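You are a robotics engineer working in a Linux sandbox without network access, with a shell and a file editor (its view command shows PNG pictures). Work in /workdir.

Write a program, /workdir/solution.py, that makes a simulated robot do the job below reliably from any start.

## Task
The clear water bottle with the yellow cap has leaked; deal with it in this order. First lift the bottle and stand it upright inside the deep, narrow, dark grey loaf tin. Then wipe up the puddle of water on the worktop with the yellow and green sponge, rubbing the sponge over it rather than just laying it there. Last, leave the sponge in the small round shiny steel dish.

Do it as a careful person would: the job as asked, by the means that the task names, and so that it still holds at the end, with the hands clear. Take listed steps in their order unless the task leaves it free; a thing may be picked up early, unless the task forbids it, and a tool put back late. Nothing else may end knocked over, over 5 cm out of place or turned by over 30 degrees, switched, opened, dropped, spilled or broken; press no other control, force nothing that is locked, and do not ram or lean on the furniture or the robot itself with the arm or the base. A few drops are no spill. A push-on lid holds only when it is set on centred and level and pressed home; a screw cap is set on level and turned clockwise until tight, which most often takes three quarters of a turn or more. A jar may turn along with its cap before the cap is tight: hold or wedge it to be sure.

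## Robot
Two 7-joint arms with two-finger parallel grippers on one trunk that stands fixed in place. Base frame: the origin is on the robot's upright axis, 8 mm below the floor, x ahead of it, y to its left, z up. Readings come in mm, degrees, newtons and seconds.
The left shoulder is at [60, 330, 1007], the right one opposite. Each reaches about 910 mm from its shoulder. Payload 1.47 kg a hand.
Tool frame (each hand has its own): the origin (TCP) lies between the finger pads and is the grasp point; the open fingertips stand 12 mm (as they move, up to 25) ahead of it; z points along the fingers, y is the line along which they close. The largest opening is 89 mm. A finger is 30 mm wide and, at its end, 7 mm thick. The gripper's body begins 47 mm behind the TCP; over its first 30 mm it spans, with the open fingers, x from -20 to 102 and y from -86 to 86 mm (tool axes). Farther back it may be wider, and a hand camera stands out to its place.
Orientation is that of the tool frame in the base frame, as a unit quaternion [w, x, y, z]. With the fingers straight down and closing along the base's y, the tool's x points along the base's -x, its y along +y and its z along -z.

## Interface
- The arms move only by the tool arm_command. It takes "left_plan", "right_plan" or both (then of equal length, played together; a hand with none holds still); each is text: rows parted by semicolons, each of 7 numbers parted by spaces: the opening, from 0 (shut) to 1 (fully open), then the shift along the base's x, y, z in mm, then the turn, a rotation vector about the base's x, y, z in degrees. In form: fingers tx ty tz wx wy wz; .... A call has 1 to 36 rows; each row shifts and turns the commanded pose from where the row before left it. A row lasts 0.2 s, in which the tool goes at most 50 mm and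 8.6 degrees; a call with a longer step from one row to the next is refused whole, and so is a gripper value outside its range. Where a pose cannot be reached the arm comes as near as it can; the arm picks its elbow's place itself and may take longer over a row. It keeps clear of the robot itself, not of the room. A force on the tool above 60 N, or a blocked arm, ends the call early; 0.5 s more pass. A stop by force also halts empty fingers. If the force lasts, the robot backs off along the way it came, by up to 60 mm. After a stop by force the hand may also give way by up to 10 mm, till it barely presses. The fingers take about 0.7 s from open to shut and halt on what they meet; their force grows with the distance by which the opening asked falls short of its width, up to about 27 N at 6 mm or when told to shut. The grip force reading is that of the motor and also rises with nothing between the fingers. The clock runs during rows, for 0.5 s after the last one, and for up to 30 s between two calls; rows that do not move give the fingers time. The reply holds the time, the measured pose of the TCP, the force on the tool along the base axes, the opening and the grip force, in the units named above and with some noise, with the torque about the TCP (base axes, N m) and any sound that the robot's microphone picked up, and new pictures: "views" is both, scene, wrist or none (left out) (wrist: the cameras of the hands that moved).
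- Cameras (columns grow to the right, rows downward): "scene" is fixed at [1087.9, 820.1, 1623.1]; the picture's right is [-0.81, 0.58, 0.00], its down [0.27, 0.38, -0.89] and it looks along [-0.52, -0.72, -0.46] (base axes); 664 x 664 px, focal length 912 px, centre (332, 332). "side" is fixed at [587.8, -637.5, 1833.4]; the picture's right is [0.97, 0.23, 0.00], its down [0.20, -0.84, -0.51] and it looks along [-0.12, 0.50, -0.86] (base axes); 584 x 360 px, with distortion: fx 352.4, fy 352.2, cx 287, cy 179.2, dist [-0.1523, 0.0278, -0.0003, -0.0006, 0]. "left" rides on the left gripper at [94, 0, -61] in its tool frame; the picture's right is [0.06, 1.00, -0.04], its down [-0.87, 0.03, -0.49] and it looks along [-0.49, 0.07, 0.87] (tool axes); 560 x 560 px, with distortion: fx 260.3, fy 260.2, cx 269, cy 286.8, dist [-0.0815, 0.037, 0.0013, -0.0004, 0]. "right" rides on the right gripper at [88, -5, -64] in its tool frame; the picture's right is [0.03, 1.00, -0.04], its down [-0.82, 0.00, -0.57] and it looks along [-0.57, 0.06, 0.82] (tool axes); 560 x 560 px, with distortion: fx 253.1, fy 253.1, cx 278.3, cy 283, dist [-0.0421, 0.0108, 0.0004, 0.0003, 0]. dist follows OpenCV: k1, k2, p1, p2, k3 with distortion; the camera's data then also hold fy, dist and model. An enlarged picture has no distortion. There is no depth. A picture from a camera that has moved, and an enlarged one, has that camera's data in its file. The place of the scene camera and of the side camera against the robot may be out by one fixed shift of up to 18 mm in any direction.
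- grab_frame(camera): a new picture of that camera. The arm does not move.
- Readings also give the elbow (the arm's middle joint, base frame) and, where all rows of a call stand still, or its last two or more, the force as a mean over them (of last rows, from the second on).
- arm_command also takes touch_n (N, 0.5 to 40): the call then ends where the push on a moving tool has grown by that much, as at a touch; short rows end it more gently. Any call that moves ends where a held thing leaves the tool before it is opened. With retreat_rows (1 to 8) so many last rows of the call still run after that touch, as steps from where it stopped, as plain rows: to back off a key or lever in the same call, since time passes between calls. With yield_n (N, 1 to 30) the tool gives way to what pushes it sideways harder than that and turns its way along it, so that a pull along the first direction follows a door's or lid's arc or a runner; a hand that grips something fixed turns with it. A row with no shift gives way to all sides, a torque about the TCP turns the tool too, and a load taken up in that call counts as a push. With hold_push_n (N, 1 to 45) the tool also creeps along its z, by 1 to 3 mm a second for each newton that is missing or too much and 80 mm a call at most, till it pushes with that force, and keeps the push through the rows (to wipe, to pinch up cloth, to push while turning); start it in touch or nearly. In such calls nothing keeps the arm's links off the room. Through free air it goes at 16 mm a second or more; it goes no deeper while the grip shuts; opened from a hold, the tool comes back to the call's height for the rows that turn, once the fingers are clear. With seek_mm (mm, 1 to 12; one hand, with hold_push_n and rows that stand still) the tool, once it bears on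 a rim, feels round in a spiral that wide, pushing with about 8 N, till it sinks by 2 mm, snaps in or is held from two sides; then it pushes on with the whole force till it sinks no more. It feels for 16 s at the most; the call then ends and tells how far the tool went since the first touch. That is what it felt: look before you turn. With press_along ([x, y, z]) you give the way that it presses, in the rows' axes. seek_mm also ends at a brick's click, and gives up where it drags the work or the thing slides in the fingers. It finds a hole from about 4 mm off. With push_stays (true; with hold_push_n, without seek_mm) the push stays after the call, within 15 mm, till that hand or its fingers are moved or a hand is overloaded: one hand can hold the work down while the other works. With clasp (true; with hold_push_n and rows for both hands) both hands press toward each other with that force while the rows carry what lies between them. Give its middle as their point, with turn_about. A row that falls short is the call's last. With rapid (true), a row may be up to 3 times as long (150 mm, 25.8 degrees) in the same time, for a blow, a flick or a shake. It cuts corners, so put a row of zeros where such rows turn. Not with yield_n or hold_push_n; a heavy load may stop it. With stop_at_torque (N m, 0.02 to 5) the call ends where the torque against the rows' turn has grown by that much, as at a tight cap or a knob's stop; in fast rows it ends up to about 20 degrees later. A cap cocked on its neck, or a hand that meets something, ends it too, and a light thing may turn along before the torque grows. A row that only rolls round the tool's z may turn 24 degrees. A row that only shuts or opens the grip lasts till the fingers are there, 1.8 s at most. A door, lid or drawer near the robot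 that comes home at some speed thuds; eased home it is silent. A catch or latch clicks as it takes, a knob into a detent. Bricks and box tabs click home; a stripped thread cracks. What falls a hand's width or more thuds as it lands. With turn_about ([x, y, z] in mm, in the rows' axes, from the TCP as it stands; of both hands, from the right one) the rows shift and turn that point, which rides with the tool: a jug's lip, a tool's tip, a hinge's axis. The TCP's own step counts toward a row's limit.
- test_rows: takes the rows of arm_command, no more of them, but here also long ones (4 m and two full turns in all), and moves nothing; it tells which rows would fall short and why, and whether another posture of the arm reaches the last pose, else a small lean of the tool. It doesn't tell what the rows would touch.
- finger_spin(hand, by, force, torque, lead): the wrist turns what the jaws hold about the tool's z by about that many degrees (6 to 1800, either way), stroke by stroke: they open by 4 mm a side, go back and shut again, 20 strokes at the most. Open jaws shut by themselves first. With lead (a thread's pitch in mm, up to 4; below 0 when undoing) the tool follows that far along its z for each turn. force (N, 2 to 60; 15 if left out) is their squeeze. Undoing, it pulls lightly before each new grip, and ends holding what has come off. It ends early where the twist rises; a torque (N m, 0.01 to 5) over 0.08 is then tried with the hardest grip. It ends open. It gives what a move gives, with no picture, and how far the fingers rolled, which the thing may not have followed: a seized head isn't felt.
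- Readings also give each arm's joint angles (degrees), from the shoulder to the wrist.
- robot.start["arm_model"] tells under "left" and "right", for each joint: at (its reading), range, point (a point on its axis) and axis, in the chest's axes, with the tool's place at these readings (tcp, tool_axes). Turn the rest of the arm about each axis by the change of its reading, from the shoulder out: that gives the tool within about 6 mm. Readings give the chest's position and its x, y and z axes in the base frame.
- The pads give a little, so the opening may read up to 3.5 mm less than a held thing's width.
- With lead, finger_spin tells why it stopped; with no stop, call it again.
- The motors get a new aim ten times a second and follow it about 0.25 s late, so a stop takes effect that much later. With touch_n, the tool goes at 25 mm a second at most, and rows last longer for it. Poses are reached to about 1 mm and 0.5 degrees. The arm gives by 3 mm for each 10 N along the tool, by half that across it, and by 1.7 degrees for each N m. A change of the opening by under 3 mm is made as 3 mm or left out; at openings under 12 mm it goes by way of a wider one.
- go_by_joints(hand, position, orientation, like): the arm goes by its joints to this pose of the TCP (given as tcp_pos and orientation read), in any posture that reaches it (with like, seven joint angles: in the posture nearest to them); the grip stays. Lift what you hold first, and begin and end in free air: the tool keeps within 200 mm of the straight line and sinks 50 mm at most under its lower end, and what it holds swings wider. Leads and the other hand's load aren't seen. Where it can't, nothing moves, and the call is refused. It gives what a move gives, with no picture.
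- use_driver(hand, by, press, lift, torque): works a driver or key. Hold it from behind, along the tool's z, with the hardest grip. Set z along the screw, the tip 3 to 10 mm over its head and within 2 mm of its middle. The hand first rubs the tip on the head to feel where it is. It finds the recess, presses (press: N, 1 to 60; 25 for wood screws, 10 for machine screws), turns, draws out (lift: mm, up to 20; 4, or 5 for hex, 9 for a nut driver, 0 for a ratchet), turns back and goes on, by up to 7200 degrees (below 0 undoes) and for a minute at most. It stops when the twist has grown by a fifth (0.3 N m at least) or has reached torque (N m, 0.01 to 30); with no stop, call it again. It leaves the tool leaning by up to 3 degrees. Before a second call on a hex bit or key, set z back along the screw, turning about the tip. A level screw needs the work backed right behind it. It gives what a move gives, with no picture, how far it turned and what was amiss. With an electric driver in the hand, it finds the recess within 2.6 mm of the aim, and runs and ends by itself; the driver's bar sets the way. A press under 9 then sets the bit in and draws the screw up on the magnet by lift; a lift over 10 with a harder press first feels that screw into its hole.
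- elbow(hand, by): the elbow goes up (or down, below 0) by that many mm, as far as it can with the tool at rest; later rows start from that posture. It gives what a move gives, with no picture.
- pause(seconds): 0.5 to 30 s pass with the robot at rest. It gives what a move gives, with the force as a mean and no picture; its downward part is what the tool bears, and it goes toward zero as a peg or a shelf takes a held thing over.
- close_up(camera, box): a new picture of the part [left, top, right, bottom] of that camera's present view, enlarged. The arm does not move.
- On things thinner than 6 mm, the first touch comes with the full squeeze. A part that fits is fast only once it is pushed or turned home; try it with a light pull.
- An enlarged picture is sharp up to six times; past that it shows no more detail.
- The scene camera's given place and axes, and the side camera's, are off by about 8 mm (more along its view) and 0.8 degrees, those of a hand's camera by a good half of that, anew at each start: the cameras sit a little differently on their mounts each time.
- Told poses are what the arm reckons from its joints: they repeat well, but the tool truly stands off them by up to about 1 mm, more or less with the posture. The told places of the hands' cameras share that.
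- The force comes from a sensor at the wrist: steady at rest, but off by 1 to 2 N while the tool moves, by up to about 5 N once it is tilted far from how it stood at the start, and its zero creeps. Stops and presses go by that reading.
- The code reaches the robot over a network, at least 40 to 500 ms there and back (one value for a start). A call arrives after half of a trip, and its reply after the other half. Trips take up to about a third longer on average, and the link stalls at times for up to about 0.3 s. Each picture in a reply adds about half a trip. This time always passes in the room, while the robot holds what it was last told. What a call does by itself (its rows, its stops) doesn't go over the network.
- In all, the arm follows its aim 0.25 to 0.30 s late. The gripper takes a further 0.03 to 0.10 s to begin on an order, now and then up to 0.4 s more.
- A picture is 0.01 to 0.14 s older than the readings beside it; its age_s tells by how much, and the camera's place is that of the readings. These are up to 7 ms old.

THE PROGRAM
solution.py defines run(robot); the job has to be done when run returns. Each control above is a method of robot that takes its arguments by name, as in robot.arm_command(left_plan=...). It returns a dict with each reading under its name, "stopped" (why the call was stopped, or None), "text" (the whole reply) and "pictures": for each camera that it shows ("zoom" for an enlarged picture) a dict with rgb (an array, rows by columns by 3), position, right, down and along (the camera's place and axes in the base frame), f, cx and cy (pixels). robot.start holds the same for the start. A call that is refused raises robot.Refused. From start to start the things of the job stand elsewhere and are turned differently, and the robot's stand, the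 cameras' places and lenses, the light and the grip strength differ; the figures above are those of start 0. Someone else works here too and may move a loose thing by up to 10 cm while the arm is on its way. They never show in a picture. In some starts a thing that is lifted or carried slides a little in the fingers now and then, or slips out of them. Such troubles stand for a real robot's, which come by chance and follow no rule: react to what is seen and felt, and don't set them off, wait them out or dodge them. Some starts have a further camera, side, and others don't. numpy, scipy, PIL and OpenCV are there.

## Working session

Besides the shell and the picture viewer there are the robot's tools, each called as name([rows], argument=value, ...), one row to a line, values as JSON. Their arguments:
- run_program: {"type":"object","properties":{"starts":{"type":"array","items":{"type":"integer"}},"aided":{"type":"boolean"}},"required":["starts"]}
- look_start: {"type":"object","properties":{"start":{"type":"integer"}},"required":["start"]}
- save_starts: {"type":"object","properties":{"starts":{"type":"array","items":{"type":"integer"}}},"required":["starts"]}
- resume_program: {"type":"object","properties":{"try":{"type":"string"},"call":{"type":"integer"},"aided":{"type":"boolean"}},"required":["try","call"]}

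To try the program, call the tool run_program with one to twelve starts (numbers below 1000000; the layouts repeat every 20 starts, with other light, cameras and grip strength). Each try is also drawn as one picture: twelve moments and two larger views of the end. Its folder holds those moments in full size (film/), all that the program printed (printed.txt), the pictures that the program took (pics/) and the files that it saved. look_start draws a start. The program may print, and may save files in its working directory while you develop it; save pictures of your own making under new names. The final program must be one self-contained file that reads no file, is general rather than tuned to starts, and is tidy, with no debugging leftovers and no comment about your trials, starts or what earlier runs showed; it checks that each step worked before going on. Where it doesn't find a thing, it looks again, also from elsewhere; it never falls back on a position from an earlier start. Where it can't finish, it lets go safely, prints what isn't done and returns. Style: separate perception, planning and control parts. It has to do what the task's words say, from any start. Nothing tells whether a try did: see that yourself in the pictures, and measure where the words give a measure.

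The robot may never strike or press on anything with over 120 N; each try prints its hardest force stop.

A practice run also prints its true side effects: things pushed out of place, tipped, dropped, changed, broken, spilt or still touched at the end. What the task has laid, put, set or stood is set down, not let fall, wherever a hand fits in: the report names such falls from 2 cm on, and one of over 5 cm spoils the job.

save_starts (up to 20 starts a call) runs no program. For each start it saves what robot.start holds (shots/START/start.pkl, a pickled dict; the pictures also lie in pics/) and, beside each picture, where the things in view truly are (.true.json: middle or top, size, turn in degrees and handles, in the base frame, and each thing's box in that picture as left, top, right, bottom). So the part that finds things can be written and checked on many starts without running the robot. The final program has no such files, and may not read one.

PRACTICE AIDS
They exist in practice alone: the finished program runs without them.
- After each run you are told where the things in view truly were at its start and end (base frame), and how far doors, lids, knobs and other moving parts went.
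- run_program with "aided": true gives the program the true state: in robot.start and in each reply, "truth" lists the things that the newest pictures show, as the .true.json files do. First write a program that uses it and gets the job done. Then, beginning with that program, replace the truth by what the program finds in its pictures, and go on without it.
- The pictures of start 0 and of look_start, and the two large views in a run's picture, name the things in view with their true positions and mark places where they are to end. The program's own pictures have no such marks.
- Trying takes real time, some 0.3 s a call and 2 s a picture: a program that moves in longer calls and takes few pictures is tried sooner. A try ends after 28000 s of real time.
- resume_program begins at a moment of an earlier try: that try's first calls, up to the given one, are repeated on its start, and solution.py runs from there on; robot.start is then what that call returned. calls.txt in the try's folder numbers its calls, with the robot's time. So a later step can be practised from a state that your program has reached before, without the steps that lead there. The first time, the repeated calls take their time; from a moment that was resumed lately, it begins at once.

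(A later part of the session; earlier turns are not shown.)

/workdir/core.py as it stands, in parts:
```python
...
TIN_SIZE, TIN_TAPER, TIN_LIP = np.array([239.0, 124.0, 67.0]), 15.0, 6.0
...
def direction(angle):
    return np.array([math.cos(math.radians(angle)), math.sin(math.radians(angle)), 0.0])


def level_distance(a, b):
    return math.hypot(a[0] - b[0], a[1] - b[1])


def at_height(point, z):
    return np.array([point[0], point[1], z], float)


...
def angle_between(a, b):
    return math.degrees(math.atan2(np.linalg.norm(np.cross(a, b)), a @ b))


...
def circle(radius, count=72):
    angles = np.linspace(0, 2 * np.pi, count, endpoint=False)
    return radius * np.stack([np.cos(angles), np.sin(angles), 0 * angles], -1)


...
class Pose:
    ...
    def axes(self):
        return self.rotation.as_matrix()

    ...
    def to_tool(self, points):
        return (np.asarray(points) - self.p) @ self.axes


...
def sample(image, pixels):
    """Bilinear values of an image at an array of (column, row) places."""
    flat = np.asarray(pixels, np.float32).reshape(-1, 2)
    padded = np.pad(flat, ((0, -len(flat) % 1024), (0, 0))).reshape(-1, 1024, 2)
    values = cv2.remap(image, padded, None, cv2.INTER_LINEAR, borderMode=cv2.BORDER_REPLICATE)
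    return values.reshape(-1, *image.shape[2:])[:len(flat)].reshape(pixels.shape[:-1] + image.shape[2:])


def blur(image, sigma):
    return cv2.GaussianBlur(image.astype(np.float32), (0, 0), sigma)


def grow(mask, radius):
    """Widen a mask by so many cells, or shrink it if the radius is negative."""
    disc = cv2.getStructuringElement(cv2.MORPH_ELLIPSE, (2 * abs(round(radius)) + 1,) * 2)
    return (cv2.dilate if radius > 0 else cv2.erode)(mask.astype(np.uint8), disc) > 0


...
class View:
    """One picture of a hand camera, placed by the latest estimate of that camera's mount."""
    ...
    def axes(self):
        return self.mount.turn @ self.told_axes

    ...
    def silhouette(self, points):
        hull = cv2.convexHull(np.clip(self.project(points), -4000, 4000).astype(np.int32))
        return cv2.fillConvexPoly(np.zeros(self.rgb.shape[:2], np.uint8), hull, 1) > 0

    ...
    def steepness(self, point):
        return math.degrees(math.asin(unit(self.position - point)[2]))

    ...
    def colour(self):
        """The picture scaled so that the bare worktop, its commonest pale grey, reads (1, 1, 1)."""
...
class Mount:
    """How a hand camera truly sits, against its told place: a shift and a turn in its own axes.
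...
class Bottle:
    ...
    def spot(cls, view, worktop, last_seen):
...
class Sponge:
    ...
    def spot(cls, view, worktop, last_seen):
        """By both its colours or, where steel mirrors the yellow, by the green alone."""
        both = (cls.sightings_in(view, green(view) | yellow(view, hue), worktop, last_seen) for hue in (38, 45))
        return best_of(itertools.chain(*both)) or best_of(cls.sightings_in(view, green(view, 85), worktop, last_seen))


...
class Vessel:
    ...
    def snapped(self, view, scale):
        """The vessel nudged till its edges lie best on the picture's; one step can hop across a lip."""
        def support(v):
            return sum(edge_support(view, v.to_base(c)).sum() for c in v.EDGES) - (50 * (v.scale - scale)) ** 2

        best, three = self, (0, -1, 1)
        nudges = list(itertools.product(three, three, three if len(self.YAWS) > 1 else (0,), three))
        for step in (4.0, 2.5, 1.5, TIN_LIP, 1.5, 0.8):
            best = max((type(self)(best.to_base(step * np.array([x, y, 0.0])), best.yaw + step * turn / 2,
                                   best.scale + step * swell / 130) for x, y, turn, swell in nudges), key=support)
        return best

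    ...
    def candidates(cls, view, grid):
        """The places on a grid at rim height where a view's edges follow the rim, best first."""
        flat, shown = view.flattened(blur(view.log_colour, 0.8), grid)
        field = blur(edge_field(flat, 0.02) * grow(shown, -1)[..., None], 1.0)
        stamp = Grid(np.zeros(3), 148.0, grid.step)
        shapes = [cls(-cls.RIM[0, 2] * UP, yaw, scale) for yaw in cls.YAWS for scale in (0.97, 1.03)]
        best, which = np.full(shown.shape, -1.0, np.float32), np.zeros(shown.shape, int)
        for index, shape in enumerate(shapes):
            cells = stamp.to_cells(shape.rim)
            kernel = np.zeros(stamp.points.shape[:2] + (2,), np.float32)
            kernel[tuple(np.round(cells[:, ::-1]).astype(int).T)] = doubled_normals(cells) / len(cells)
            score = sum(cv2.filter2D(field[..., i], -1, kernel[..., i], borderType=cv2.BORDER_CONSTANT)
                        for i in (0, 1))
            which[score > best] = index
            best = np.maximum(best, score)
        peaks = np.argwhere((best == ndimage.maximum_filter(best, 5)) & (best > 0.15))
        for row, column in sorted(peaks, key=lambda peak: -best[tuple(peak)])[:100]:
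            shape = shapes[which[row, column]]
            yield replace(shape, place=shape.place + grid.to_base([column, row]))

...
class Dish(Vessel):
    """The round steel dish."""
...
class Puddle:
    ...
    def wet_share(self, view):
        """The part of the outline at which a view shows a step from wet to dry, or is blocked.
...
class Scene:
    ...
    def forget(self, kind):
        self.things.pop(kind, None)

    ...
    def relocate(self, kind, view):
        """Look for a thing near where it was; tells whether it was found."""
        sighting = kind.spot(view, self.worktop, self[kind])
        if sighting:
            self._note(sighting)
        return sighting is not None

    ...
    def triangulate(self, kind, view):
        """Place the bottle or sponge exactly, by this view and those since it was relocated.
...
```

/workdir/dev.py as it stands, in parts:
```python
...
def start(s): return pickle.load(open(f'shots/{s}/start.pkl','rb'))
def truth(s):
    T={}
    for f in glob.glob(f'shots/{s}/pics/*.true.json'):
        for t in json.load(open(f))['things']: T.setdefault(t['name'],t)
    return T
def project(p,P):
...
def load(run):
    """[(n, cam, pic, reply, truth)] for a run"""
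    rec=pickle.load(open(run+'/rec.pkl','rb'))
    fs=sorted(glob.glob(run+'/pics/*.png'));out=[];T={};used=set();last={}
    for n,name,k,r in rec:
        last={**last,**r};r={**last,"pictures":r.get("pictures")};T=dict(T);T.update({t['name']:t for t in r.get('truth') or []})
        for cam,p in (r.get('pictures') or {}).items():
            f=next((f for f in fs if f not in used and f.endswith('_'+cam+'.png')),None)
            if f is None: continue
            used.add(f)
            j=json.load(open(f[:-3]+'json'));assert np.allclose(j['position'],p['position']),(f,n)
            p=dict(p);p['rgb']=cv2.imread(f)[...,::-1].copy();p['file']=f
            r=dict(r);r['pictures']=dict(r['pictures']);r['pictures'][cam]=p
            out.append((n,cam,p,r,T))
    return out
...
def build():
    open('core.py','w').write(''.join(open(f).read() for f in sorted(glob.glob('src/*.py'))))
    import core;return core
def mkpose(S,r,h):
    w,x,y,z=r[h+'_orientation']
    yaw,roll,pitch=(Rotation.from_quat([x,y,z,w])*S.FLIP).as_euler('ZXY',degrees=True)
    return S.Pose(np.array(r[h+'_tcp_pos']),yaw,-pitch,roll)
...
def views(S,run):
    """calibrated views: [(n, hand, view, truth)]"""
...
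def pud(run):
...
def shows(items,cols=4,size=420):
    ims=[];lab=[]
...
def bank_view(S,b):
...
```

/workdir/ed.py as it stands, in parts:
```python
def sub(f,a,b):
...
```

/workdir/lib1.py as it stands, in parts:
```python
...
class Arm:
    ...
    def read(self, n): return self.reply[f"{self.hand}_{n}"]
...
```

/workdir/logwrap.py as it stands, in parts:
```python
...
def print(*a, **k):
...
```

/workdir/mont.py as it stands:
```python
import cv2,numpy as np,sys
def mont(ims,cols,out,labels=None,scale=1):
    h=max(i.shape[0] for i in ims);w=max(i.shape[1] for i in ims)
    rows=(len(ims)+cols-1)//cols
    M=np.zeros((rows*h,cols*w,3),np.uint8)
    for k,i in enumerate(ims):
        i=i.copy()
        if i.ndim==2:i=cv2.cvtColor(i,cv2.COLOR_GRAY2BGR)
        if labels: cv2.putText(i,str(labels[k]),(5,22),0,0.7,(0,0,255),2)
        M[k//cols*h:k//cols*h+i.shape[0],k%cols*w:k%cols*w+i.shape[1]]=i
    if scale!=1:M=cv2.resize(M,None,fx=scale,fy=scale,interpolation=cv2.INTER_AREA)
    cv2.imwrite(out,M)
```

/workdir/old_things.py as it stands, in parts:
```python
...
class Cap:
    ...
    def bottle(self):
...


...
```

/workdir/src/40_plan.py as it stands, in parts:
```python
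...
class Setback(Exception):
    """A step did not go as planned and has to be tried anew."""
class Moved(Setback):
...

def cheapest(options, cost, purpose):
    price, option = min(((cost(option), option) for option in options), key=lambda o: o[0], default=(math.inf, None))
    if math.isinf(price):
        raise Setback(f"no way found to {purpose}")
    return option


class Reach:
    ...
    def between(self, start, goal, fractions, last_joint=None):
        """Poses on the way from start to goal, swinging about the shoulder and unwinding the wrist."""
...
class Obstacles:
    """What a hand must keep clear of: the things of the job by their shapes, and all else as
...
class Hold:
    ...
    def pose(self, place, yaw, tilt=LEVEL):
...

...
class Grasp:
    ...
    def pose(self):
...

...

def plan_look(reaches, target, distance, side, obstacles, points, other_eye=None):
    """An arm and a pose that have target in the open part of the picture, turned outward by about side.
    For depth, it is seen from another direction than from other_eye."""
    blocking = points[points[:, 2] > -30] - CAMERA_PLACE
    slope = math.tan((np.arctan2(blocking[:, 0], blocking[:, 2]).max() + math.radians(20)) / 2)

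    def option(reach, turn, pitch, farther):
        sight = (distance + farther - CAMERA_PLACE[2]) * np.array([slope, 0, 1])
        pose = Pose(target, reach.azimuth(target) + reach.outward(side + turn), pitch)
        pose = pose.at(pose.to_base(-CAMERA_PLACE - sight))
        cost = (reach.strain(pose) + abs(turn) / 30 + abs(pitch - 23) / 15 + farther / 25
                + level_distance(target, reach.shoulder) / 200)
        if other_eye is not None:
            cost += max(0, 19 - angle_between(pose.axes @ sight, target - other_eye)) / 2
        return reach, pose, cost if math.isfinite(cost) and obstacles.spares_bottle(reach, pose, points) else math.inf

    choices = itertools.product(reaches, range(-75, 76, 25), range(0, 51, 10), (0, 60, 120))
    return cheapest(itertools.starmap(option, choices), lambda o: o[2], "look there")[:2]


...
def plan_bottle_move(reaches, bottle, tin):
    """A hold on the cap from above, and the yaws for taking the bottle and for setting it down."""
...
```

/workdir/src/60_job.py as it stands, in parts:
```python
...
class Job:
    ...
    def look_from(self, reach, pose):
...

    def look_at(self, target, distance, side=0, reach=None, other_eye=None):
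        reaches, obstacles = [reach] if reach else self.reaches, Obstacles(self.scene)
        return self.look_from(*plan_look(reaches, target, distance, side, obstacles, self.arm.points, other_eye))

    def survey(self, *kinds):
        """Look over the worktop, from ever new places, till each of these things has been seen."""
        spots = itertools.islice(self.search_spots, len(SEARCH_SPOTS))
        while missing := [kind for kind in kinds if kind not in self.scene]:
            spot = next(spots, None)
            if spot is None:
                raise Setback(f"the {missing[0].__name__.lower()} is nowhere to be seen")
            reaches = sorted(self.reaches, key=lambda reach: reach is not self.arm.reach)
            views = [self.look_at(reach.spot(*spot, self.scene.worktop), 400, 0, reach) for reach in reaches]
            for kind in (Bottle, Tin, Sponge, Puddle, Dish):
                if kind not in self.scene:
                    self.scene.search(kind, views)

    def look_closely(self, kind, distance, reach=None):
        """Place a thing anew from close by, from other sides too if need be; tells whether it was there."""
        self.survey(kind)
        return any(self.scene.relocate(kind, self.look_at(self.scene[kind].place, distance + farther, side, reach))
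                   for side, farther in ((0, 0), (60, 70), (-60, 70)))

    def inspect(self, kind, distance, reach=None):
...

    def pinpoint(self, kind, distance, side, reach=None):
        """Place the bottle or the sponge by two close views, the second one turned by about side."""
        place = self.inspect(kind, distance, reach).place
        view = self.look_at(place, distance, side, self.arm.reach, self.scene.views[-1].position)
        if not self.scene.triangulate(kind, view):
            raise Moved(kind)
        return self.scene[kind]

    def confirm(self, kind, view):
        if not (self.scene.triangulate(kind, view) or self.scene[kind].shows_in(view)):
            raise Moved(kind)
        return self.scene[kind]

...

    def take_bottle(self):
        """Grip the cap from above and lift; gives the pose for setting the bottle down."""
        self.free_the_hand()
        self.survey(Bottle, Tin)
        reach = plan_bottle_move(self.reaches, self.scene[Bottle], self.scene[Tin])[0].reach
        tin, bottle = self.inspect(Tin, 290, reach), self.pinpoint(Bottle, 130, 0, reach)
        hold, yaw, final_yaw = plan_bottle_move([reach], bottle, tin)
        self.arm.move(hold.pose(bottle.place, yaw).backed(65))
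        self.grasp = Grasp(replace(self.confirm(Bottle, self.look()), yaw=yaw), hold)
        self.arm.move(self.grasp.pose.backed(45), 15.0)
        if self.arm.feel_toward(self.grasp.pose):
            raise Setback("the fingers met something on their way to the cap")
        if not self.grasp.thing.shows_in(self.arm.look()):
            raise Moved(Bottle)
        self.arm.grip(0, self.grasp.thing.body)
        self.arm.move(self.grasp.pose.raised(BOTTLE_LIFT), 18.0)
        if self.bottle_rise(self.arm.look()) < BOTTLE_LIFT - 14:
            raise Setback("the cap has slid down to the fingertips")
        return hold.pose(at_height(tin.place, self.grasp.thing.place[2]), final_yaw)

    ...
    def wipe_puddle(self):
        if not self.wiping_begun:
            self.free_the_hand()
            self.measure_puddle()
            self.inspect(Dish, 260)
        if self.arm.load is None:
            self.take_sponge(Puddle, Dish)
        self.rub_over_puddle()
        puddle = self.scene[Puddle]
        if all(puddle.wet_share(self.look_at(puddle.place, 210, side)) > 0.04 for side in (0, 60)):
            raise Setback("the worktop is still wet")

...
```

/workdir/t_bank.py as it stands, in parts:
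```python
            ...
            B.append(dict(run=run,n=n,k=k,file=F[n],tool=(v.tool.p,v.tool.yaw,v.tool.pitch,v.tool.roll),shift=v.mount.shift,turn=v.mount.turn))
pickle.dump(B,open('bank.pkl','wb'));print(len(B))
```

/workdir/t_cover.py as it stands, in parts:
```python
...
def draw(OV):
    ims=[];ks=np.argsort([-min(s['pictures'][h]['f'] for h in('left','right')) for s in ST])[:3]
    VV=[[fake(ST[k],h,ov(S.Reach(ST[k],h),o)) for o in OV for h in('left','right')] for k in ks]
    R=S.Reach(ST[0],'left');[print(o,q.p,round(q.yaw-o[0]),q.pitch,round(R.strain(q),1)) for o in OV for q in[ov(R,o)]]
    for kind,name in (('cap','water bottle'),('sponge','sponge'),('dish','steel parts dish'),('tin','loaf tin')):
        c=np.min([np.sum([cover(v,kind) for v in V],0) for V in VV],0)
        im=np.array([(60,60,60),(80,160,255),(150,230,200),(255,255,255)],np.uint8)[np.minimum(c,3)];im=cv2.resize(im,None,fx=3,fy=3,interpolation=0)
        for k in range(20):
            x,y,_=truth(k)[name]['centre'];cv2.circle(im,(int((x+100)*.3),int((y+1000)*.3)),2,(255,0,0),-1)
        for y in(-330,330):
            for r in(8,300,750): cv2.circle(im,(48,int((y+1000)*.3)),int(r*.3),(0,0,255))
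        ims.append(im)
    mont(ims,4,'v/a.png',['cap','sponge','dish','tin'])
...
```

```bash
cd /workdir && export OMP_NUM_THREADS=1 OPENBLAS_NUM_THREADS=1 && cat > t_dish2.py <<'E'
from dev import *
import types
src=''.join(open(f).read() for f in sorted(glob.glob('src/*.py')))
def variant(name,*subs):
    s=src
    for a,b in subs: assert s.count(a)==1,a;s=s.replace(a,b)
    m=types.ModuleType(name);sys.modules[name]=m;exec(s,m.__dict__);return m
F3=('maximum_filter(best, 5)','maximum_filter(best, 3)');ST=('(4.0, 2.5, 1.5, TIN_LIP, 1.5, 0.8)','(4.0, 2.5, 1.5, 2 * TIN_LIP, TIN_LIP, 2.5, 1.5, 0.8)')
VS={'base':variant('a'),'f3':variant('b',F3),'hop':variant('c',ST)}
B=pickle.load(open('bank.pkl','rb'));TR={k:truth(k) for k in range(20)};S=VS['base']
lastn={}
for b in B: lastn.setdefault(b['run'],[]).append(b['n'])
res={k:[] for k in VS};r=np.random.default_rng(0)
b=[b for b in B if b['run'].endswith('484') and b['n']==55][0]
for k,M in VS.items():
    v=bank_view(M,b);ok=[];r=np.random.default_rng(0)
    for i in range(25):
        v.mount.shift=b['shift']+r.normal(0,1,3);v.middle=v.middle+r.normal(0,.5,2);ok.append(M.Dish.spot(v,914,None) is not None)
    print(k,np.mean(ok))
for b in B:
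    if b['n'] in lastn[b['run']][-2:]: continue
    d=S.Dish(S.at_height(TR[b['k']]['steel parts dish']['centre'],914));v=bank_view(S,b)
    if v.shows(d.rim).mean()<.85 or v.steepness(d.place)<45: continue
    out={}
    for k,M in VS.items():
        s=M.Dish.spot(v,914,None);out[k]=(round(S.level_distance(s.thing.place,d.place)),round(float(s.merit),2)) if s else None;res[k].append(bool(s) and out[k][0]<20)
    if not all(x[-1] for x in res.values()): print(b['run'][5:],b['n'],round(v.steepness(d.place)),out,flush=True)
print({k:(sum(x),len(x)) for k,x in res.items()})
E
time python t_dish2.py
```

```text
base 0.8
f3 1.0
hop 0.84
009_start2 79 81 {'base': None, 'f3': None, 'hop': None}
009_start2 81 81 {'base': None, 'f3': None, 'hop': None}
009_start2 86 79 {'base': None, 'f3': None, 'hop': None}
009_start2 92 59 {'base': None, 'f3': None, 'hop': None}
009_start2 98 81 {'base': None, 'f3': None, 'hop': None}
009_start2 100 81 {'base': None, 'f3': None, 'hop': None}
009_start2 102 81 {'base': None, 'f3': None, 'hop': None}
009_start2 106 79 {'base': None, 'f3': None, 'hop': None}
009_start2 112 59 {'base': None, 'f3': None, 'hop': None}
009_start2 127 57 {'base': None, 'f3': None, 'hop': None}
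009_start2 130 72 {'base': None, 'f3': None, 'hop': None}
009_start2 144 80 {'base': None, 'f3': None, 'hop': None}
009_start2 150 59 {'base': None, 'f3': None, 'hop': None}
009_start2 165 57 {'base': None, 'f3': None, 'hop': None}
009_start2 168 72 {'base': None, 'f3': None, 'hop': None}
009_start2 182 79 {'base': None, 'f3': None, 'hop': None}
009_start2 189 59 {'base': None, 'f3': None, 'hop': None}
009_start2 204 56 {'base': None, 'f3': None, 'hop': None}
009_start2 207 72 {'base': None, 'f3': None, 'hop': None}
009_start2 222 80 {'base': None, 'f3': None, 'hop': None}
009_start2 228 59 {'base': None, 'f3': None, 'hop': None}
009_start2 243 57 {'base': None, 'f3': None, 'hop': None}
009_start2 246 72 {'base': None, 'f3': None, 'hop': None}
009_start7 96 81 {'base': None, 'f3': None, 'hop': None}
009_start7 98 82 {'base': None, 'f3': None, 'hop': None}
009_start7 103 79 {'base': None, 'f3': None, 'hop': None}
009_start7 109 65 {'base': None, 'f3': None, 'hop': None}
009_start7 124 53 {'base': None, 'f3': None, 'hop': None}
009_start7 127 70 {'base': None, 'f3': None, 'hop': None}
009_start7 133 82 {'base': None, 'f3': None, 'hop': None}
009_start7 135 82 {'base': None, 'f3': None, 'hop': None}
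009_start7 137 81 {'base': None, 'f3': None, 'hop': None}
009_start7 141 79 {'base': None, 'f3': None, 'hop': None}
009_start7 147 65 {'base': None, 'f3': None, 'hop': None}
009_start7 162 53 {'base': None, 'f3': None, 'hop': None}
009_start7 165 70 {'base': None, 'f3': None, 'hop': None}
009_start7 179 79 {'base': None, 'f3': None, 'hop': None}
009_start7 185 65 {'base': None, 'f3': None, 'hop': None}
009_start7 200 53 {'base': None, 'f3': None, 'hop': None}
009_start7 203 70 {'base': None, 'f3': None, 'hop': None}
009_start7 217 79 {'base': None, 'f3': None, 'hop': None}
009_start7 223 65 {'base': None, 'f3': None, 'hop': None}
009_start7 238 53 {'base': None, 'f3': None, 'hop': None}
009_start7 241 70 {'base': None, 'f3': None, 'hop': None}
009_start7 255 79 {'base': None, 'f3': None, 'hop': None}
009_start7 261 65 {'base': None, 'f3': None, 'hop': None}
009_start7 276 53 {'base': None, 'f3': None, 'hop': None}
009_start7 279 70 {'base': None, 'f3': None, 'hop': None}
011_start11 7 71 {'base': (100, 0.2), 'f3': (100, 0.2), 'hop': (100, 0.2)}
011_start50 7 78 {'base': None, 'f3': None, 'hop': None}
{'base': (231, 281), 'f3': (231, 281), 'hop': (231, 281)}
real	3m59.452s
user	3m58.383s
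sys	0m1.407s
```

```bash
cd /workdir && export OMP_NUM_THREADS=1 OPENBLAS_NUM_THREADS=1 && python - <<'E'
from ed import *
sub('25_vessels.py','maximum_filter(best, 5)','maximum_filter(best, 3)')
sub('40_plan.py','''def plan_look(reaches, target, distance, side, obstacles, points, other_eye=None):
    """An arm and a pose that have target in the open part of the picture, turned outward by about side.
    For depth, it is seen from another direction than from other_eye."""''','''def plan_look(reaches, target, distance, side, obstacles, points, earlier_views=()):
    """An arm and a pose that have target in the open part of the picture, turned outward by about side.
    It is seen from another direction than in the earlier views, for depth and for a new background."""''')
sub('40_plan.py','''        if other_eye is not None:
            cost += max(0, 19 - angle_between(pose.axes @ sight, target - other_eye)) / 2
''','''        for view in earlier_views:
            cost += max(0, 19 - angle_between(pose.axes @ sight, target - view.position)) / 2
''')
between('60_job.py','    def look_at(','    def survey(','''    def look_at(self, target, distance, side=0, reach=None, earlier_views=()):
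        reaches, obstacles = [reach] if reach else self.reaches, Obstacles(self.scene)
        return self.look_from(*plan_look(reaches, target, distance, side, obstacles, self.arm.points, earlier_views))

    def look_round(self, kind, stances, reach=None, earlier_views=()):
        """Yield a view of a thing for each (distance, side), each from a new direction."""
        for distance, side in stances:
            earlier_views += (self.look_at(self.scene[kind].place, distance, side, reach, earlier_views),)
            yield earlier_views[-1]

''')
sub('60_job.py','''        return any(self.scene.relocate(kind, self.look_at(self.scene[kind].place, distance + farther, side, reach))
                   for side, farther in ((0, 0), (60, 70), (-60, 70)))
''','''        stances = (distance, 0), (distance + 70, 60), (distance + 70, -60), (distance + 70, 0)
        return any(self.scene.relocate(kind, view) for view in self.look_round(kind, stances, reach))
''')
between('60_job.py','    def pinpoint(','    def confirm(','''    def pinpoint(self, kind, distance, side, reach=None):
        """Place the bottle or the sponge by two close views that agree, the second turned by about side."""
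        self.inspect(kind, distance, reach)
        stances = (distance, side), (distance, -30), (distance, 30), (distance, 0)
        for view in self.look_round(kind, stances, self.arm.reach, (self.scene.views[-1],)):
            if self.scene.triangulate(kind, view):
                return self.scene[kind]
            self.scene.relocate(kind, view)
        self.scene.forget(kind)
        raise Moved(kind)

''')
sub('60_job.py','''        puddle = self.scene[Puddle]
        if all(puddle.wet_share(self.look_at(puddle.place, 210, side)) > 0.04 for side in (0, 60)):
''','''        if all(self.scene[Puddle].wet_share(view) > 0.04 for view in self.look_round(Puddle, ((210, 0), (210, 60)))):
''')
E
sh mk.sh; cat > t_floor.py <<'E'
from dev import *
import collections
S=build();B=pickle.load(open('bank.pkl','rb'));TR={k:truth(k) for k in range(20)};r=np.random.default_rng(0);C=collections.Counter();H={};ims=[];lab=[]
for b in B:
    if b['tool'][0][2]<1262 or b['run'][5:8] not in('015','017','018','013'): continue
    v=bank_view(S,b);h,s,val=v.hsv;wood=(h>10)&(h<50)&(s>.35)&(val>.2)
    T=TR[b['k']];caps=[S.at_height(T[n]['centre'],1112) for n in('water bottle','loaf tin')];sp=[np.array(T[n]['centre']) for n in('sponge','steel parts dish')]
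    for c in caps+sp: wood&=~v.silhouette(c+S.circle(24 if c[2]>1000 else 70))
    if wood.mean()<.05: continue
    H.setdefault(b['run'][14:],[]).append(np.median(h[wood]));goal=r.uniform(33,50)
    hsv=cv2.cvtColor(v.rgb.astype(np.float32)/255,cv2.COLOR_RGB2HSV);hsv[...,0]+=wood*(goal-np.median(h[wood]));hsv[...,0]%=360
    v=bank_view(S,b);v.rgb=(255*cv2.cvtColor(hsv,cv2.COLOR_HSV2RGB)).round().astype(np.uint8)
    for K,good in((S.Bottle,caps),(S.Sponge,sp)):
        x=K.spot(v,914,None);ok=x and min(S.level_distance(x.thing.place,g) for g in good)<45;C[K.__name__,None if x is None else ok]+=1
        if x and not ok:
            print(b['run'][5:],b['n'],K.__name__,round(goal),x.thing.place,round(x.merit,3));im=v.rgb[...,::-1].copy();cv2.polylines(im,[x.outline],True,(255,0,0),2);ims.append(cv2.resize(im,(280,280)));lab.append(K.__name__)
        elif x: H.setdefault('m'+K.__name__,[]).append(x.merit)
print(C,sorted(round(float(np.median(x))) for k,x in H.items() if k[0]!='m'),{k:np.percentile(x,[0,5,50]).round(3).tolist() for k,x in H.items() if k[0]=='m'})
if ims: mont(ims[:18],6,'v/a.png',lab)
E
rm -f v/a.png; python t_floor.py
```

```text
1569 core.py
015_start200 6 Bottle 36 [ 465.3  390.1 1169.1] 0.003
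Counter({('Sponge', None): 105, ('Bottle', None): 102, ('Bottle', True): 49, ('Sponge', True): 47, ('Bottle', False): 1}) [13, 15, 15, 17, 21, 21, 21, 22, 23, 24, 24, 25, 25, 26, 26, 27, 27, 28, 29, 31, 33, 34, 34, 35, 37, 38, 38, 40, 41, 42, 42, 42] {'mBottle': [0.011, 0.03, 0.04], 'mSponge': [0.022, 0.024, 0.027]}
```

```bash
cd /workdir && export OMP_NUM_THREADS=1 OPENBLAS_NUM_THREADS=1 && python - <<'E'
from ed import *
sub('40_plan.py','''def cheapest(''','''class NoWay(Setback):
    def __init__(self, purpose):
        super().__init__(f"no way found to {purpose}")


def cheapest(''')
sub('40_plan.py','raise Setback(f"no way found to {purpose}")','raise NoWay(purpose)')
sub('60_job.py','''        """Yield a view of a thing for each (distance, side), each from a new direction."""
        for distance, side in stances:
            earlier_views += (self.look_at(self.scene[kind].place, distance, side, reach, earlier_views),)
            yield earlier_views[-1]
''','''        """Yield a view of a thing for each (distance, side) within reach, each from a new direction."""
        for distance, side in stances:
            try:
                earlier_views += (self.look_at(self.scene[kind].place, distance, side, reach, earlier_views),)
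            except NoWay:
                continue
            yield earlier_views[-1]
''')
sub('60_job.py','''    def take_bottle(self):''','''    def reach_for_bottle(self):
        """The arm that is to carry the bottle. If neither could, a sighting from afar may be wrong."""
        self.survey(Bottle, Tin)
        try:
            return plan_bottle_move(self.reaches, self.scene[Bottle], self.scene[Tin])[0].reach
        except NoWay:
            return plan_bottle_move(self.reaches, self.inspect(Bottle, 130), self.inspect(Tin, 290))[0].reach

    def take_bottle(self):''')
sub('60_job.py','''        self.survey(Bottle, Tin)
        reach = plan_bottle_move(self.reaches, self.scene[Bottle], self.scene[Tin])[0].reach
''','''        reach = self.reach_for_bottle()
''')
E
sh mk.sh; python t_mock.py 1 25 | cut -c1-150
```

```text
1584 core.py
17 19 8 0.0 {'axis': (46, 16)}  Done {'B': (37, -551), 'T': (303, -389), 'D': (583, -96), 'S': (605, -362), 'P': (436, -297)}
{'slack': [11.0, 22.4, 46.0], 'span': [240.0, 253.4, 287.0], 'axis': [46.0, 76.4, 91.0], 'bend': [34.0, 34.4, 48.0], 'twist': [-99.0, -95.0, -80.0], '
```

save_starts(starts=[1000,1001,1002,1003,1004,1005,1006,1007,1008,1009,1010,1011,1012,1013,1014,1015,1016,1017,1018,1019])

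```text
shots/1000: start.pkl, pics/000_scene.true.json, pics/000_right.true.json, pics/000_left.true.json, pics/000_side.true.json
shots/1001: start.pkl, pics/000_scene.true.json, pics/000_right.true.json, pics/000_left.true.json, pics/000_side.true.json
shots/1002: start.pkl, pics/000_scene.true.json, pics/000_right.true.json, pics/000_left.true.json, pics/000_side.true.json
shots/1003: start.pkl, pics/000_scene.true.json, pics/000_right.true.json, pics/000_left.true.json, pics/000_side.true.json
shots/1004: start.pkl, pics/000_scene.true.json, pics/000_right.true.json, pics/000_left.true.json, pics/000_side.true.json
shots/1005: start.pkl, pics/000_scene.true.json, pics/000_right.true.json, pics/000_left.true.json, pics/000_side.true.json
shots/1006: start.pkl, pics/000_scene.true.json, pics/000_right.true.json, pics/000_left.true.json, pics/000_side.true.json
shots/1007: start.pkl, pics/000_scene.true.json, pics/000_right.true.json, pics/000_left.true.json, pics/000_side.true.json
shots/1008: start.pkl, pics/000_scene.true.json, pics/000_right.true.json, pics/000_left.true.json, pics/000_side.true.json
shots/1009: start.pkl, pics/000_scene.true.json, pics/000_right.true.json, pics/000_left.true.json, pics/000_side.true.json
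shots/1010: start.pkl, pics/000_scene.true.json, pics/000_right.true.json, pics/000_left.true.json, pics/000_side.true.json
shots/1011: start.pkl, pics/000_scene.true.json, pics/000_right.true.json, pics/000_left.true.json, pics/000_side.true.json
shots/1012: start.pkl, pics/000_scene.true.json, pics/000_right.true.json, pics/000_left.true.json, pics/000_side.true.json
shots/1013: start.pkl, pics/000_scene.true.json, pics/000_right.true.json, pics/000_left.true.json, pics/000_side.true.json
shots/1014: start.pkl, pics/000_scene.true.json, pics/000_right.true.json, pics/000_left.true.json, pics/000_side.true.json
shots/1015: start.pkl, pics/000_scene.true.json, pics/000_right.true.json, pics/000_left.true.json, pics/000_side.true.json
shots/1016: start.pkl, pics/000_scene.true.json, pics/000_right.true.json, pics/000_left.true.json, pics/000_side.true.json
shots/1017: start.pkl, pics/000_scene.true.json, pics/000_right.true.json, pics/000_left.true.json, pics/000_side.true.json
shots/1018: start.pkl, pics/000_scene.true.json, pics/000_right.true.json, pics/000_left.true.json, pics/000_side.true.json
shots/1019: start.pkl, pics/000_scene.true.json, pics/000_right.true.json, pics/000_left.true.json, pics/000_side.true.json
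```

save_starts(starts=[1020,1021,1022,1023,1024,1025,1026,1027,1028,1029,1030,1031,1032,1033,1034,1035,1036,1037,1038,1039])

```text
shots/1020: start.pkl, pics/000_scene.true.json, pics/000_right.true.json, pics/000_left.true.json, pics/000_side.true.json
shots/1021: start.pkl, pics/000_scene.true.json, pics/000_right.true.json, pics/000_left.true.json, pics/000_side.true.json
shots/1022: start.pkl, pics/000_scene.true.json, pics/000_right.true.json, pics/000_left.true.json, pics/000_side.true.json
shots/1023: start.pkl, pics/000_scene.true.json, pics/000_right.true.json, pics/000_left.true.json, pics/000_side.true.json
shots/1024: start.pkl, pics/000_scene.true.json, pics/000_right.true.json, pics/000_left.true.json, pics/000_side.true.json
shots/1025: start.pkl, pics/000_scene.true.json, pics/000_right.true.json, pics/000_left.true.json, pics/000_side.true.json
shots/1026: start.pkl, pics/000_scene.true.json, pics/000_right.true.json, pics/000_left.true.json, pics/000_side.true.json
shots/1027: start.pkl, pics/000_scene.true.json, pics/000_right.true.json, pics/000_left.true.json, pics/000_side.true.json
shots/1028: start.pkl, pics/000_scene.true.json, pics/000_right.true.json, pics/000_left.true.json, pics/000_side.true.json
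shots/1029: start.pkl, pics/000_scene.true.json, pics/000_right.true.json, pics/000_left.true.json, pics/000_side.true.json
shots/1030: start.pkl, pics/000_scene.true.json, pics/000_right.true.json, pics/000_left.true.json, pics/000_side.true.json
shots/1031: start.pkl, pics/000_scene.true.json, pics/000_right.true.json, pics/000_left.true.json, pics/000_side.true.json
shots/1032: start.pkl, pics/000_scene.true.json, pics/000_right.true.json, pics/000_left.true.json, pics/000_side.true.json
shots/1033: start.pkl, pics/000_scene.true.json, pics/000_right.true.json, pics/000_left.true.json, pics/000_side.true.json
shots/1034: start.pkl, pics/000_scene.true.json, pics/000_right.true.json, pics/000_left.true.json, pics/000_side.true.json
shots/1035: start.pkl, pics/000_scene.true.json, pics/000_right.true.json, pics/000_left.true.json, pics/000_side.true.json
shots/1036: start.pkl, pics/000_scene.true.json, pics/000_right.true.json, pics/000_left.true.json, pics/000_side.true.json
shots/1037: start.pkl, pics/000_scene.true.json, pics/000_right.true.json, pics/000_left.true.json, pics/000_side.true.json
shots/1038: start.pkl, pics/000_scene.true.json, pics/000_right.true.json, pics/000_left.true.json, pics/000_side.true.json
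shots/1039: start.pkl, pics/000_scene.true.json, pics/000_right.true.json, pics/000_left.true.json, pics/000_side.true.json
```

save_starts(starts=[1040,1041,1042,1043,1044,1045,1046,1047,1048,1049,1050,1051,1052,1053,1054,1055,1056,1057,1058,1059])

```text
shots/1040: start.pkl, pics/000_scene.true.json, pics/000_right.true.json, pics/000_left.true.json, pics/000_side.true.json
shots/1041: start.pkl, pics/000_scene.true.json, pics/000_right.true.json, pics/000_left.true.json, pics/000_side.true.json
shots/1042: start.pkl, pics/000_scene.true.json, pics/000_right.true.json, pics/000_left.true.json, pics/000_side.true.json
shots/1043: start.pkl, pics/000_scene.true.json, pics/000_right.true.json, pics/000_left.true.json, pics/000_side.true.json
shots/1044: start.pkl, pics/000_scene.true.json, pics/000_right.true.json, pics/000_left.true.json, pics/000_side.true.json
shots/1045: start.pkl, pics/000_scene.true.json, pics/000_right.true.json, pics/000_left.true.json, pics/000_side.true.json
shots/1046: start.pkl, pics/000_scene.true.json, pics/000_right.true.json, pics/000_left.true.json, pics/000_side.true.json
shots/1047: start.pkl, pics/000_scene.true.json, pics/000_right.true.json, pics/000_left.true.json, pics/000_side.true.json
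shots/1048: start.pkl, pics/000_scene.true.json, pics/000_right.true.json, pics/000_left.true.json, pics/000_side.true.json
shots/1049: start.pkl, pics/000_scene.true.json, pics/000_right.true.json, pics/000_left.true.json, pics/000_side.true.json
shots/1050: start.pkl, pics/000_scene.true.json, pics/000_right.true.json, pics/000_left.true.json, pics/000_side.true.json
shots/1051: start.pkl, pics/000_scene.true.json, pics/000_right.true.json, pics/000_left.true.json, pics/000_side.true.json
shots/1052: start.pkl, pics/000_scene.true.json, pics/000_right.true.json, pics/000_left.true.json, pics/000_side.true.json
shots/1053: start.pkl, pics/000_scene.true.json, pics/000_right.true.json, pics/000_left.true.json, pics/000_side.true.json
shots/1054: start.pkl, pics/000_scene.true.json, pics/000_right.true.json, pics/000_left.true.json, pics/000_side.true.json
shots/1055: start.pkl, pics/000_scene.true.json, pics/000_right.true.json, pics/000_left.true.json, pics/000_side.true.json
shots/1056: start.pkl, pics/000_scene.true.json, pics/000_right.true.json, pics/000_left.true.json, pics/000_side.true.json
shots/1057: start.pkl, pics/000_scene.true.json, pics/000_right.true.json, pics/000_left.true.json, pics/000_side.true.json
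shots/1058: start.pkl, pics/000_scene.true.json, pics/000_right.true.json, pics/000_left.true.json, pics/000_side.true.json
shots/1059: start.pkl, pics/000_scene.true.json, pics/000_right.true.json, pics/000_left.true.json, pics/000_side.true.json
```

save_starts(starts=[1060,1061,1062,1063,1064,1065,1066,1067,1068,1069,1070,1071,1072,1073,1074,1075,1076,1077,1078,1079])

```text
shots/1060: start.pkl, pics/000_scene.true.json, pics/000_right.true.json, pics/000_left.true.json, pics/000_side.true.json
shots/1061: start.pkl, pics/000_scene.true.json, pics/000_right.true.json, pics/000_left.true.json, pics/000_side.true.json
shots/1062: start.pkl, pics/000_scene.true.json, pics/000_right.true.json, pics/000_left.true.json, pics/000_side.true.json
shots/1063: start.pkl, pics/000_scene.true.json, pics/000_right.true.json, pics/000_left.true.json, pics/000_side.true.json
shots/1064: start.pkl, pics/000_scene.true.json, pics/000_right.true.json, pics/000_left.true.json, pics/000_side.true.json
shots/1065: start.pkl, pics/000_scene.true.json, pics/000_right.true.json, pics/000_left.true.json, pics/000_side.true.json
shots/1066: start.pkl, pics/000_scene.true.json, pics/000_right.true.json, pics/000_left.true.json, pics/000_side.true.json
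shots/1067: start.pkl, pics/000_scene.true.json, pics/000_right.true.json, pics/000_left.true.json, pics/000_side.true.json
shots/1068: start.pkl, pics/000_scene.true.json, pics/000_right.true.json, pics/000_left.true.json, pics/000_side.true.json
shots/1069: start.pkl, pics/000_scene.true.json, pics/000_right.true.json, pics/000_left.true.json, pics/000_side.true.json
shots/1070: start.pkl, pics/000_scene.true.json, pics/000_right.true.json, pics/000_left.true.json, pics/000_side.true.json
shots/1071: start.pkl, pics/000_scene.true.json, pics/000_right.true.json, pics/000_left.true.json, pics/000_side.true.json
shots/1072: start.pkl, pics/000_scene.true.json, pics/000_right.true.json, pics/000_left.true.json, pics/000_side.true.json
shots/1073: start.pkl, pics/000_scene.true.json, pics/000_right.true.json, pics/000_left.true.json, pics/000_side.true.json
shots/1074: start.pkl, pics/000_scene.true.json, pics/000_right.true.json, pics/000_left.true.json, pics/000_side.true.json
shots/1075: start.pkl, pics/000_scene.true.json, pics/000_right.true.json, pics/000_left.true.json, pics/000_side.true.json
shots/1076: start.pkl, pics/000_scene.true.json, pics/000_right.true.json, pics/000_left.true.json, pics/000_side.true.json
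shots/1077: start.pkl, pics/000_scene.true.json, pics/000_right.true.json, pics/000_left.true.json, pics/000_side.true.json
shots/1078: start.pkl, pics/000_scene.true.json, pics/000_right.true.json, pics/000_left.true.json, pics/000_side.true.json
shots/1079: start.pkl, pics/000_scene.true.json, pics/000_right.true.json, pics/000_left.true.json, pics/000_side.true.json
```

save_starts(starts=[1080,1081,1082,1083,1084,1085,1086,1087,1088,1089,1090,1091,1092,1093,1094,1095,1096,1097,1098,1099])

```text
shots/1080: start.pkl, pics/000_scene.true.json, pics/000_right.true.json, pics/000_left.true.json, pics/000_side.true.json
shots/1081: start.pkl, pics/000_scene.true.json, pics/000_right.true.json, pics/000_left.true.json, pics/000_side.true.json
shots/1082: start.pkl, pics/000_scene.true.json, pics/000_right.true.json, pics/000_left.true.json, pics/000_side.true.json
shots/1083: start.pkl, pics/000_scene.true.json, pics/000_right.true.json, pics/000_left.true.json, pics/000_side.true.json
shots/1084: start.pkl, pics/000_scene.true.json, pics/000_right.true.json, pics/000_left.true.json, pics/000_side.true.json
shots/1085: start.pkl, pics/000_scene.true.json, pics/000_right.true.json, pics/000_left.true.json, pics/000_side.true.json
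shots/1086: start.pkl, pics/000_scene.true.json, pics/000_right.true.json, pics/000_left.true.json, pics/000_side.true.json
shots/1087: start.pkl, pics/000_scene.true.json, pics/000_right.true.json, pics/000_left.true.json, pics/000_side.true.json
shots/1088: start.pkl, pics/000_scene.true.json, pics/000_right.true.json, pics/000_left.true.json, pics/000_side.true.json
shots/1089: start.pkl, pics/000_scene.true.json, pics/000_right.true.json, pics/000_left.true.json, pics/000_side.true.json
shots/1090: start.pkl, pics/000_scene.true.json, pics/000_right.true.json, pics/000_left.true.json, pics/000_side.true.json
shots/1091: start.pkl, pics/000_scene.true.json, pics/000_right.true.json, pics/000_left.true.json, pics/000_side.true.json
shots/1092: start.pkl, pics/000_scene.true.json, pics/000_right.true.json, pics/000_left.true.json, pics/000_side.true.json
shots/1093: start.pkl, pics/000_scene.true.json, pics/000_right.true.json, pics/000_left.true.json, pics/000_side.true.json
shots/1094: start.pkl, pics/000_scene.true.json, pics/000_right.true.json, pics/000_left.true.json, pics/000_side.true.json
shots/1095: start.pkl, pics/000_scene.true.json, pics/000_right.true.json, pics/000_left.true.json, pics/000_side.true.json
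shots/1096: start.pkl, pics/000_scene.true.json, pics/000_right.true.json, pics/000_left.true.json, pics/000_side.true.json
shots/1097: start.pkl, pics/000_scene.true.json, pics/000_right.true.json, pics/000_left.true.json, pics/000_side.true.json
shots/1098: start.pkl, pics/000_scene.true.json, pics/000_right.true.json, pics/000_left.true.json, pics/000_side.true.json
shots/1099: start.pkl, pics/000_scene.true.json, pics/000_right.true.json, pics/000_left.true.json, pics/000_side.true.json
```

```bash
cd /workdir && export OMP_NUM_THREADS=1 OPENBLAS_NUM_THREADS=1 && cat > t_stats.py <<'E'
from dev import *
S=build();R={}
for k in sorted(int(x) for x in os.listdir('shots')):
    if k<1000: continue
    st=start(k);T=truth(k);d={};pm=[];sp=[]
    for h in('left','right'):
        q=mkpose(S,st,h);v=S.View(st['pictures'][h],q,88.8,S.Mount());H,Sa,Va=v.hsv;w=(S.blur(v.rgb,.7)/np.maximum(v.colour,1e-6))[v.colour.min(2)>.5][0]
        wood=(H>5)&(H<60)&(Sa>.35)&(Va>.2);c=h[0]
        d['floor'+c]=np.median(H[wood]);d['white'+c]=w.mean();d['cast'+c]=w[0]/w[2];d['f'+c]=v.focal[0];d['camx'+c],d['camy'+c],d['camz'+c]=q.to_tool(v.position);a=v.axes[2]@q.axes;d['tilt'+c]=np.degrees(np.arctan2(-a[0],a[2]))
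        g=v.rgb[...,1].astype(np.float32);d['noise'+c]=np.median(np.abs(g-S.blur(g,1.5))[S.grow(v.bare,-3)])/w[1]*100
        P=pud('start%d'%k)
        if v.shows(P+S.circle(55)).all():
            s=S.Puddle.spot(v,P[2],S.Puddle(P+S.circle(30)));pm.append(s.merit if s and S.level_distance(s.thing.place,P)<30 else 0)
        top=np.array(T['sponge']['centre'])+[0,0,16]+S.circle(14)
        if v.shows(top).all(): m=v.silhouette(top);d['gh'],d['gs'],d['gv']=[np.median(x[m]) for x in v.hsv]
    if pm: d['pud']=max(pm)*100
    p=st['pictures']['scene'];im=S.blur(p['rgb'],.7);w=np.median(S.sample(im,project(p,pud('start%d'%k)+S.circle(60))),0)
    hsv=cv2.cvtColor((im/w).astype(np.float32),cv2.COLOR_RGB2HSV);c=project(p,np.array(T['water bottle']['centre'])+[0,0,92]).astype(int);x=hsv[max(c[1]-18,0):c[1]+18,max(c[0]-18,0):c[0]+18].reshape(-1,3);x=x[(x[:,1]>.4)&(x[:,2]>.85)&(x[:,0]>25)&(x[:,0]<75)]
    if 20<len(x)<500: d['caph']=np.median(x[:,0])
    for n in('sponge','water bottle','loaf tin','steel parts dish'):
        d['d'+n[:2]]=np.linalg.norm(np.subtract(T[n]['centre'],truth(k%20)[n]['centre']))
    R[k]=d
pickle.dump(R,open('stats.pkl','wb'))
for key in dict.fromkeys(x for d in R.values() for x in d):
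    L=sorted((round(float(d[key]),2),k) for k,d in R.items() if key in d);print(key,len(L),L[:3],L[len(L)//2][0],L[-3:])
E
python t_stats.py 2>&1 | grep -v Warn
```

```text
floorl 100 [(11.33, 1097), (11.45, 1006), (12.81, 1057)] 27.51 [(41.92, 1060), (41.95, 1078), (42.18, 1087)]
whitel 100 [(122.25, 1043), (128.91, 1002), (133.64, 1003)] 167.64 [(198.31, 1071), (205.93, 1034), (218.92, 1044)]
castl 100 [(0.88, 1068), (0.91, 1038), (0.92, 1092)] 1.05 [(1.21, 1023), (1.22, 1071), (1.23, 1003)]
fl 100 [(232.7, 1040), (237.9, 1031), (242.4, 1013)] 276.7 [(328.4, 1032), (328.9, 1085), (330.1, 1020)]
camxl 100 [(82.72, 1075), (83.31, 1017), (83.6, 1090)] 89.0 [(93.8, 1033), (94.13, 1077), (95.1, 1037)]
camyl 100 [(-5.78, 1075), (-5.7, 1034), (-5.55, 1079)] -0.1 [(6.2, 1046), (6.2, 1072), (6.4, 1018)]
camzl 100 [(-66.5, 1015), (-66.5, 1073), (-66.5, 1086)] -63.6 [(-59.59, 1059), (-59.4, 1028), (-57.9, 1082)]
tiltl 100 [(26.17, 1025), (26.27, 1038), (26.29, 1095)] 30.6 [(36.1, 1085), (36.11, 1027), (36.12, 1093)]
noisel 100 [(0.34, 1093), (0.36, 1085), (0.37, 1047)] 0.7 [(1.15, 1049), (1.2, 1065), (1.23, 1043)]
gh 96 [(121.07, 1013), (125.9, 1031), (127.69, 1097)] 136.1 [(142.91, 1009), (145.19, 1021), (146.13, 1030)]
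gs 96 [(0.22, 1008), (0.22, 1061), (0.23, 1013)] 0.32 [(0.38, 1086), (0.38, 1094), (0.39, 1006)]
gv 96 [(0.39, 1064), (0.39, 1074), (0.4, 1014)] 0.51 [(0.59, 1057), (0.6, 1007), (0.6, 1021)]
floorr 100 [(10.47, 1076), (10.67, 1021), (11.0, 1097)] 26.78 [(40.53, 1060), (40.63, 1075), (41.1, 1028)]
whiter 100 [(141.32, 1019), (146.64, 1029), (146.67, 1072)] 180.72 [(227.7, 1086), (237.8, 1084), (246.81, 1095)]
castr 100 [(0.92, 1044), (0.92, 1075), (0.93, 1021)] 1.05 [(1.22, 1002), (1.25, 1056), (1.28, 1003)]
fr 100 [(229.1, 1061), (232.2, 1039), (234.2, 1058)] 282.3 [(315.8, 1062), (316.8, 1029), (319.1, 1051)]
camxr 100 [(81.9, 1084), (82.0, 1062), (83.61, 1060)] 89.5 [(95.1, 1021), (95.59, 1081), (95.9, 1029)]
camyr 100 [(-6.7, 1017), (-6.68, 1071), (-6.3, 1002)] 0.51 [(5.8, 1029), (6.12, 1079), (6.16, 1036)]
camzr 100 [(-66.3, 1019), (-66.08, 1022), (-66.0, 1016)] -62.67 [(-59.38, 1085), (-59.2, 1084), (-59.1, 1073)]
tiltr 100 [(26.21, 1009), (26.54, 1061), (26.56, 1027)] 31.3 [(35.9, 1065), (36.09, 1039), (36.18, 1018)]
noiser 100 [(0.22, 1024), (0.35, 1053), (0.38, 1056)] 0.65 [(1.18, 1049), (1.21, 1045), (1.28, 1029)]
pud 99 [(0.66, 1032), (0.69, 1083), (0.85, 1035)] 1.61 [(4.89, 1013), (5.07, 1044), (5.64, 1053)]
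caph 65 [(27.02, 1068), (28.5, 1088), (29.16, 1011)] 43.44 [(51.22, 1062), (51.52, 1063), (56.8, 1053)]
dsp 100 [(0.0, 1000), (0.0, 1001), (0.0, 1002)] 0.0 [(1.0, 1056), (1.0, 1076), (1.0, 1096)]
dwa 100 [(0.0, 1000), (0.0, 1001), (0.0, 1002)] 0.0 [(1.0, 1055), (1.0, 1075), (1.0, 1095)]
dlo 100 [(0.0, 1000), (0.0, 1002), (0.0, 1003)] 0.0 [(1.0, 1021), (1.0, 1041), (1.0, 1081)]
dst 100 [(0.0, 1000), (0.0, 1001), (0.0, 1003)] 0.0 [(1.0, 1075), (1.0, 1082), (1.0, 1095)]
```

```bash
cd /workdir && export OMP_NUM_THREADS=1 OPENBLAS_NUM_THREADS=1 && rm -f v/a.png; python - <<'E'
from dev import *
R=pickle.load(open('stats.pkl','rb'));L=sorted((d.get('caph',99),k) for k,d in R.items());ims=[];lab=[]
for h,k in L:
    p=start(k)['pictures']['scene'];c=project(p,np.array(truth(k)['water bottle']['centre'])+[0,0,80])
    ims.append(cv2.resize(cv2.getRectSubPix(np.ascontiguousarray(p['rgb'][...,::-1]),(48,48),tuple(map(float,c))),(80,80)));lab.append(k-1000)
mont(ims,17,'v/a.png',lab)
print([(k,round(d['floorr'])) for k,d in R.items() if d['floorr']>37])
E
```

```text
[(1001, 39), (1010, 38), (1013, 38), (1014, 39), (1022, 39), (1024, 37), (1028, 41), (1041, 37), (1047, 39), (1060, 41), (1061, 38), (1064, 39), (1075, 41), (1077, 39), (1078, 39), (1083, 40), (1087, 39), (1089, 38), (1094, 37)]
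```

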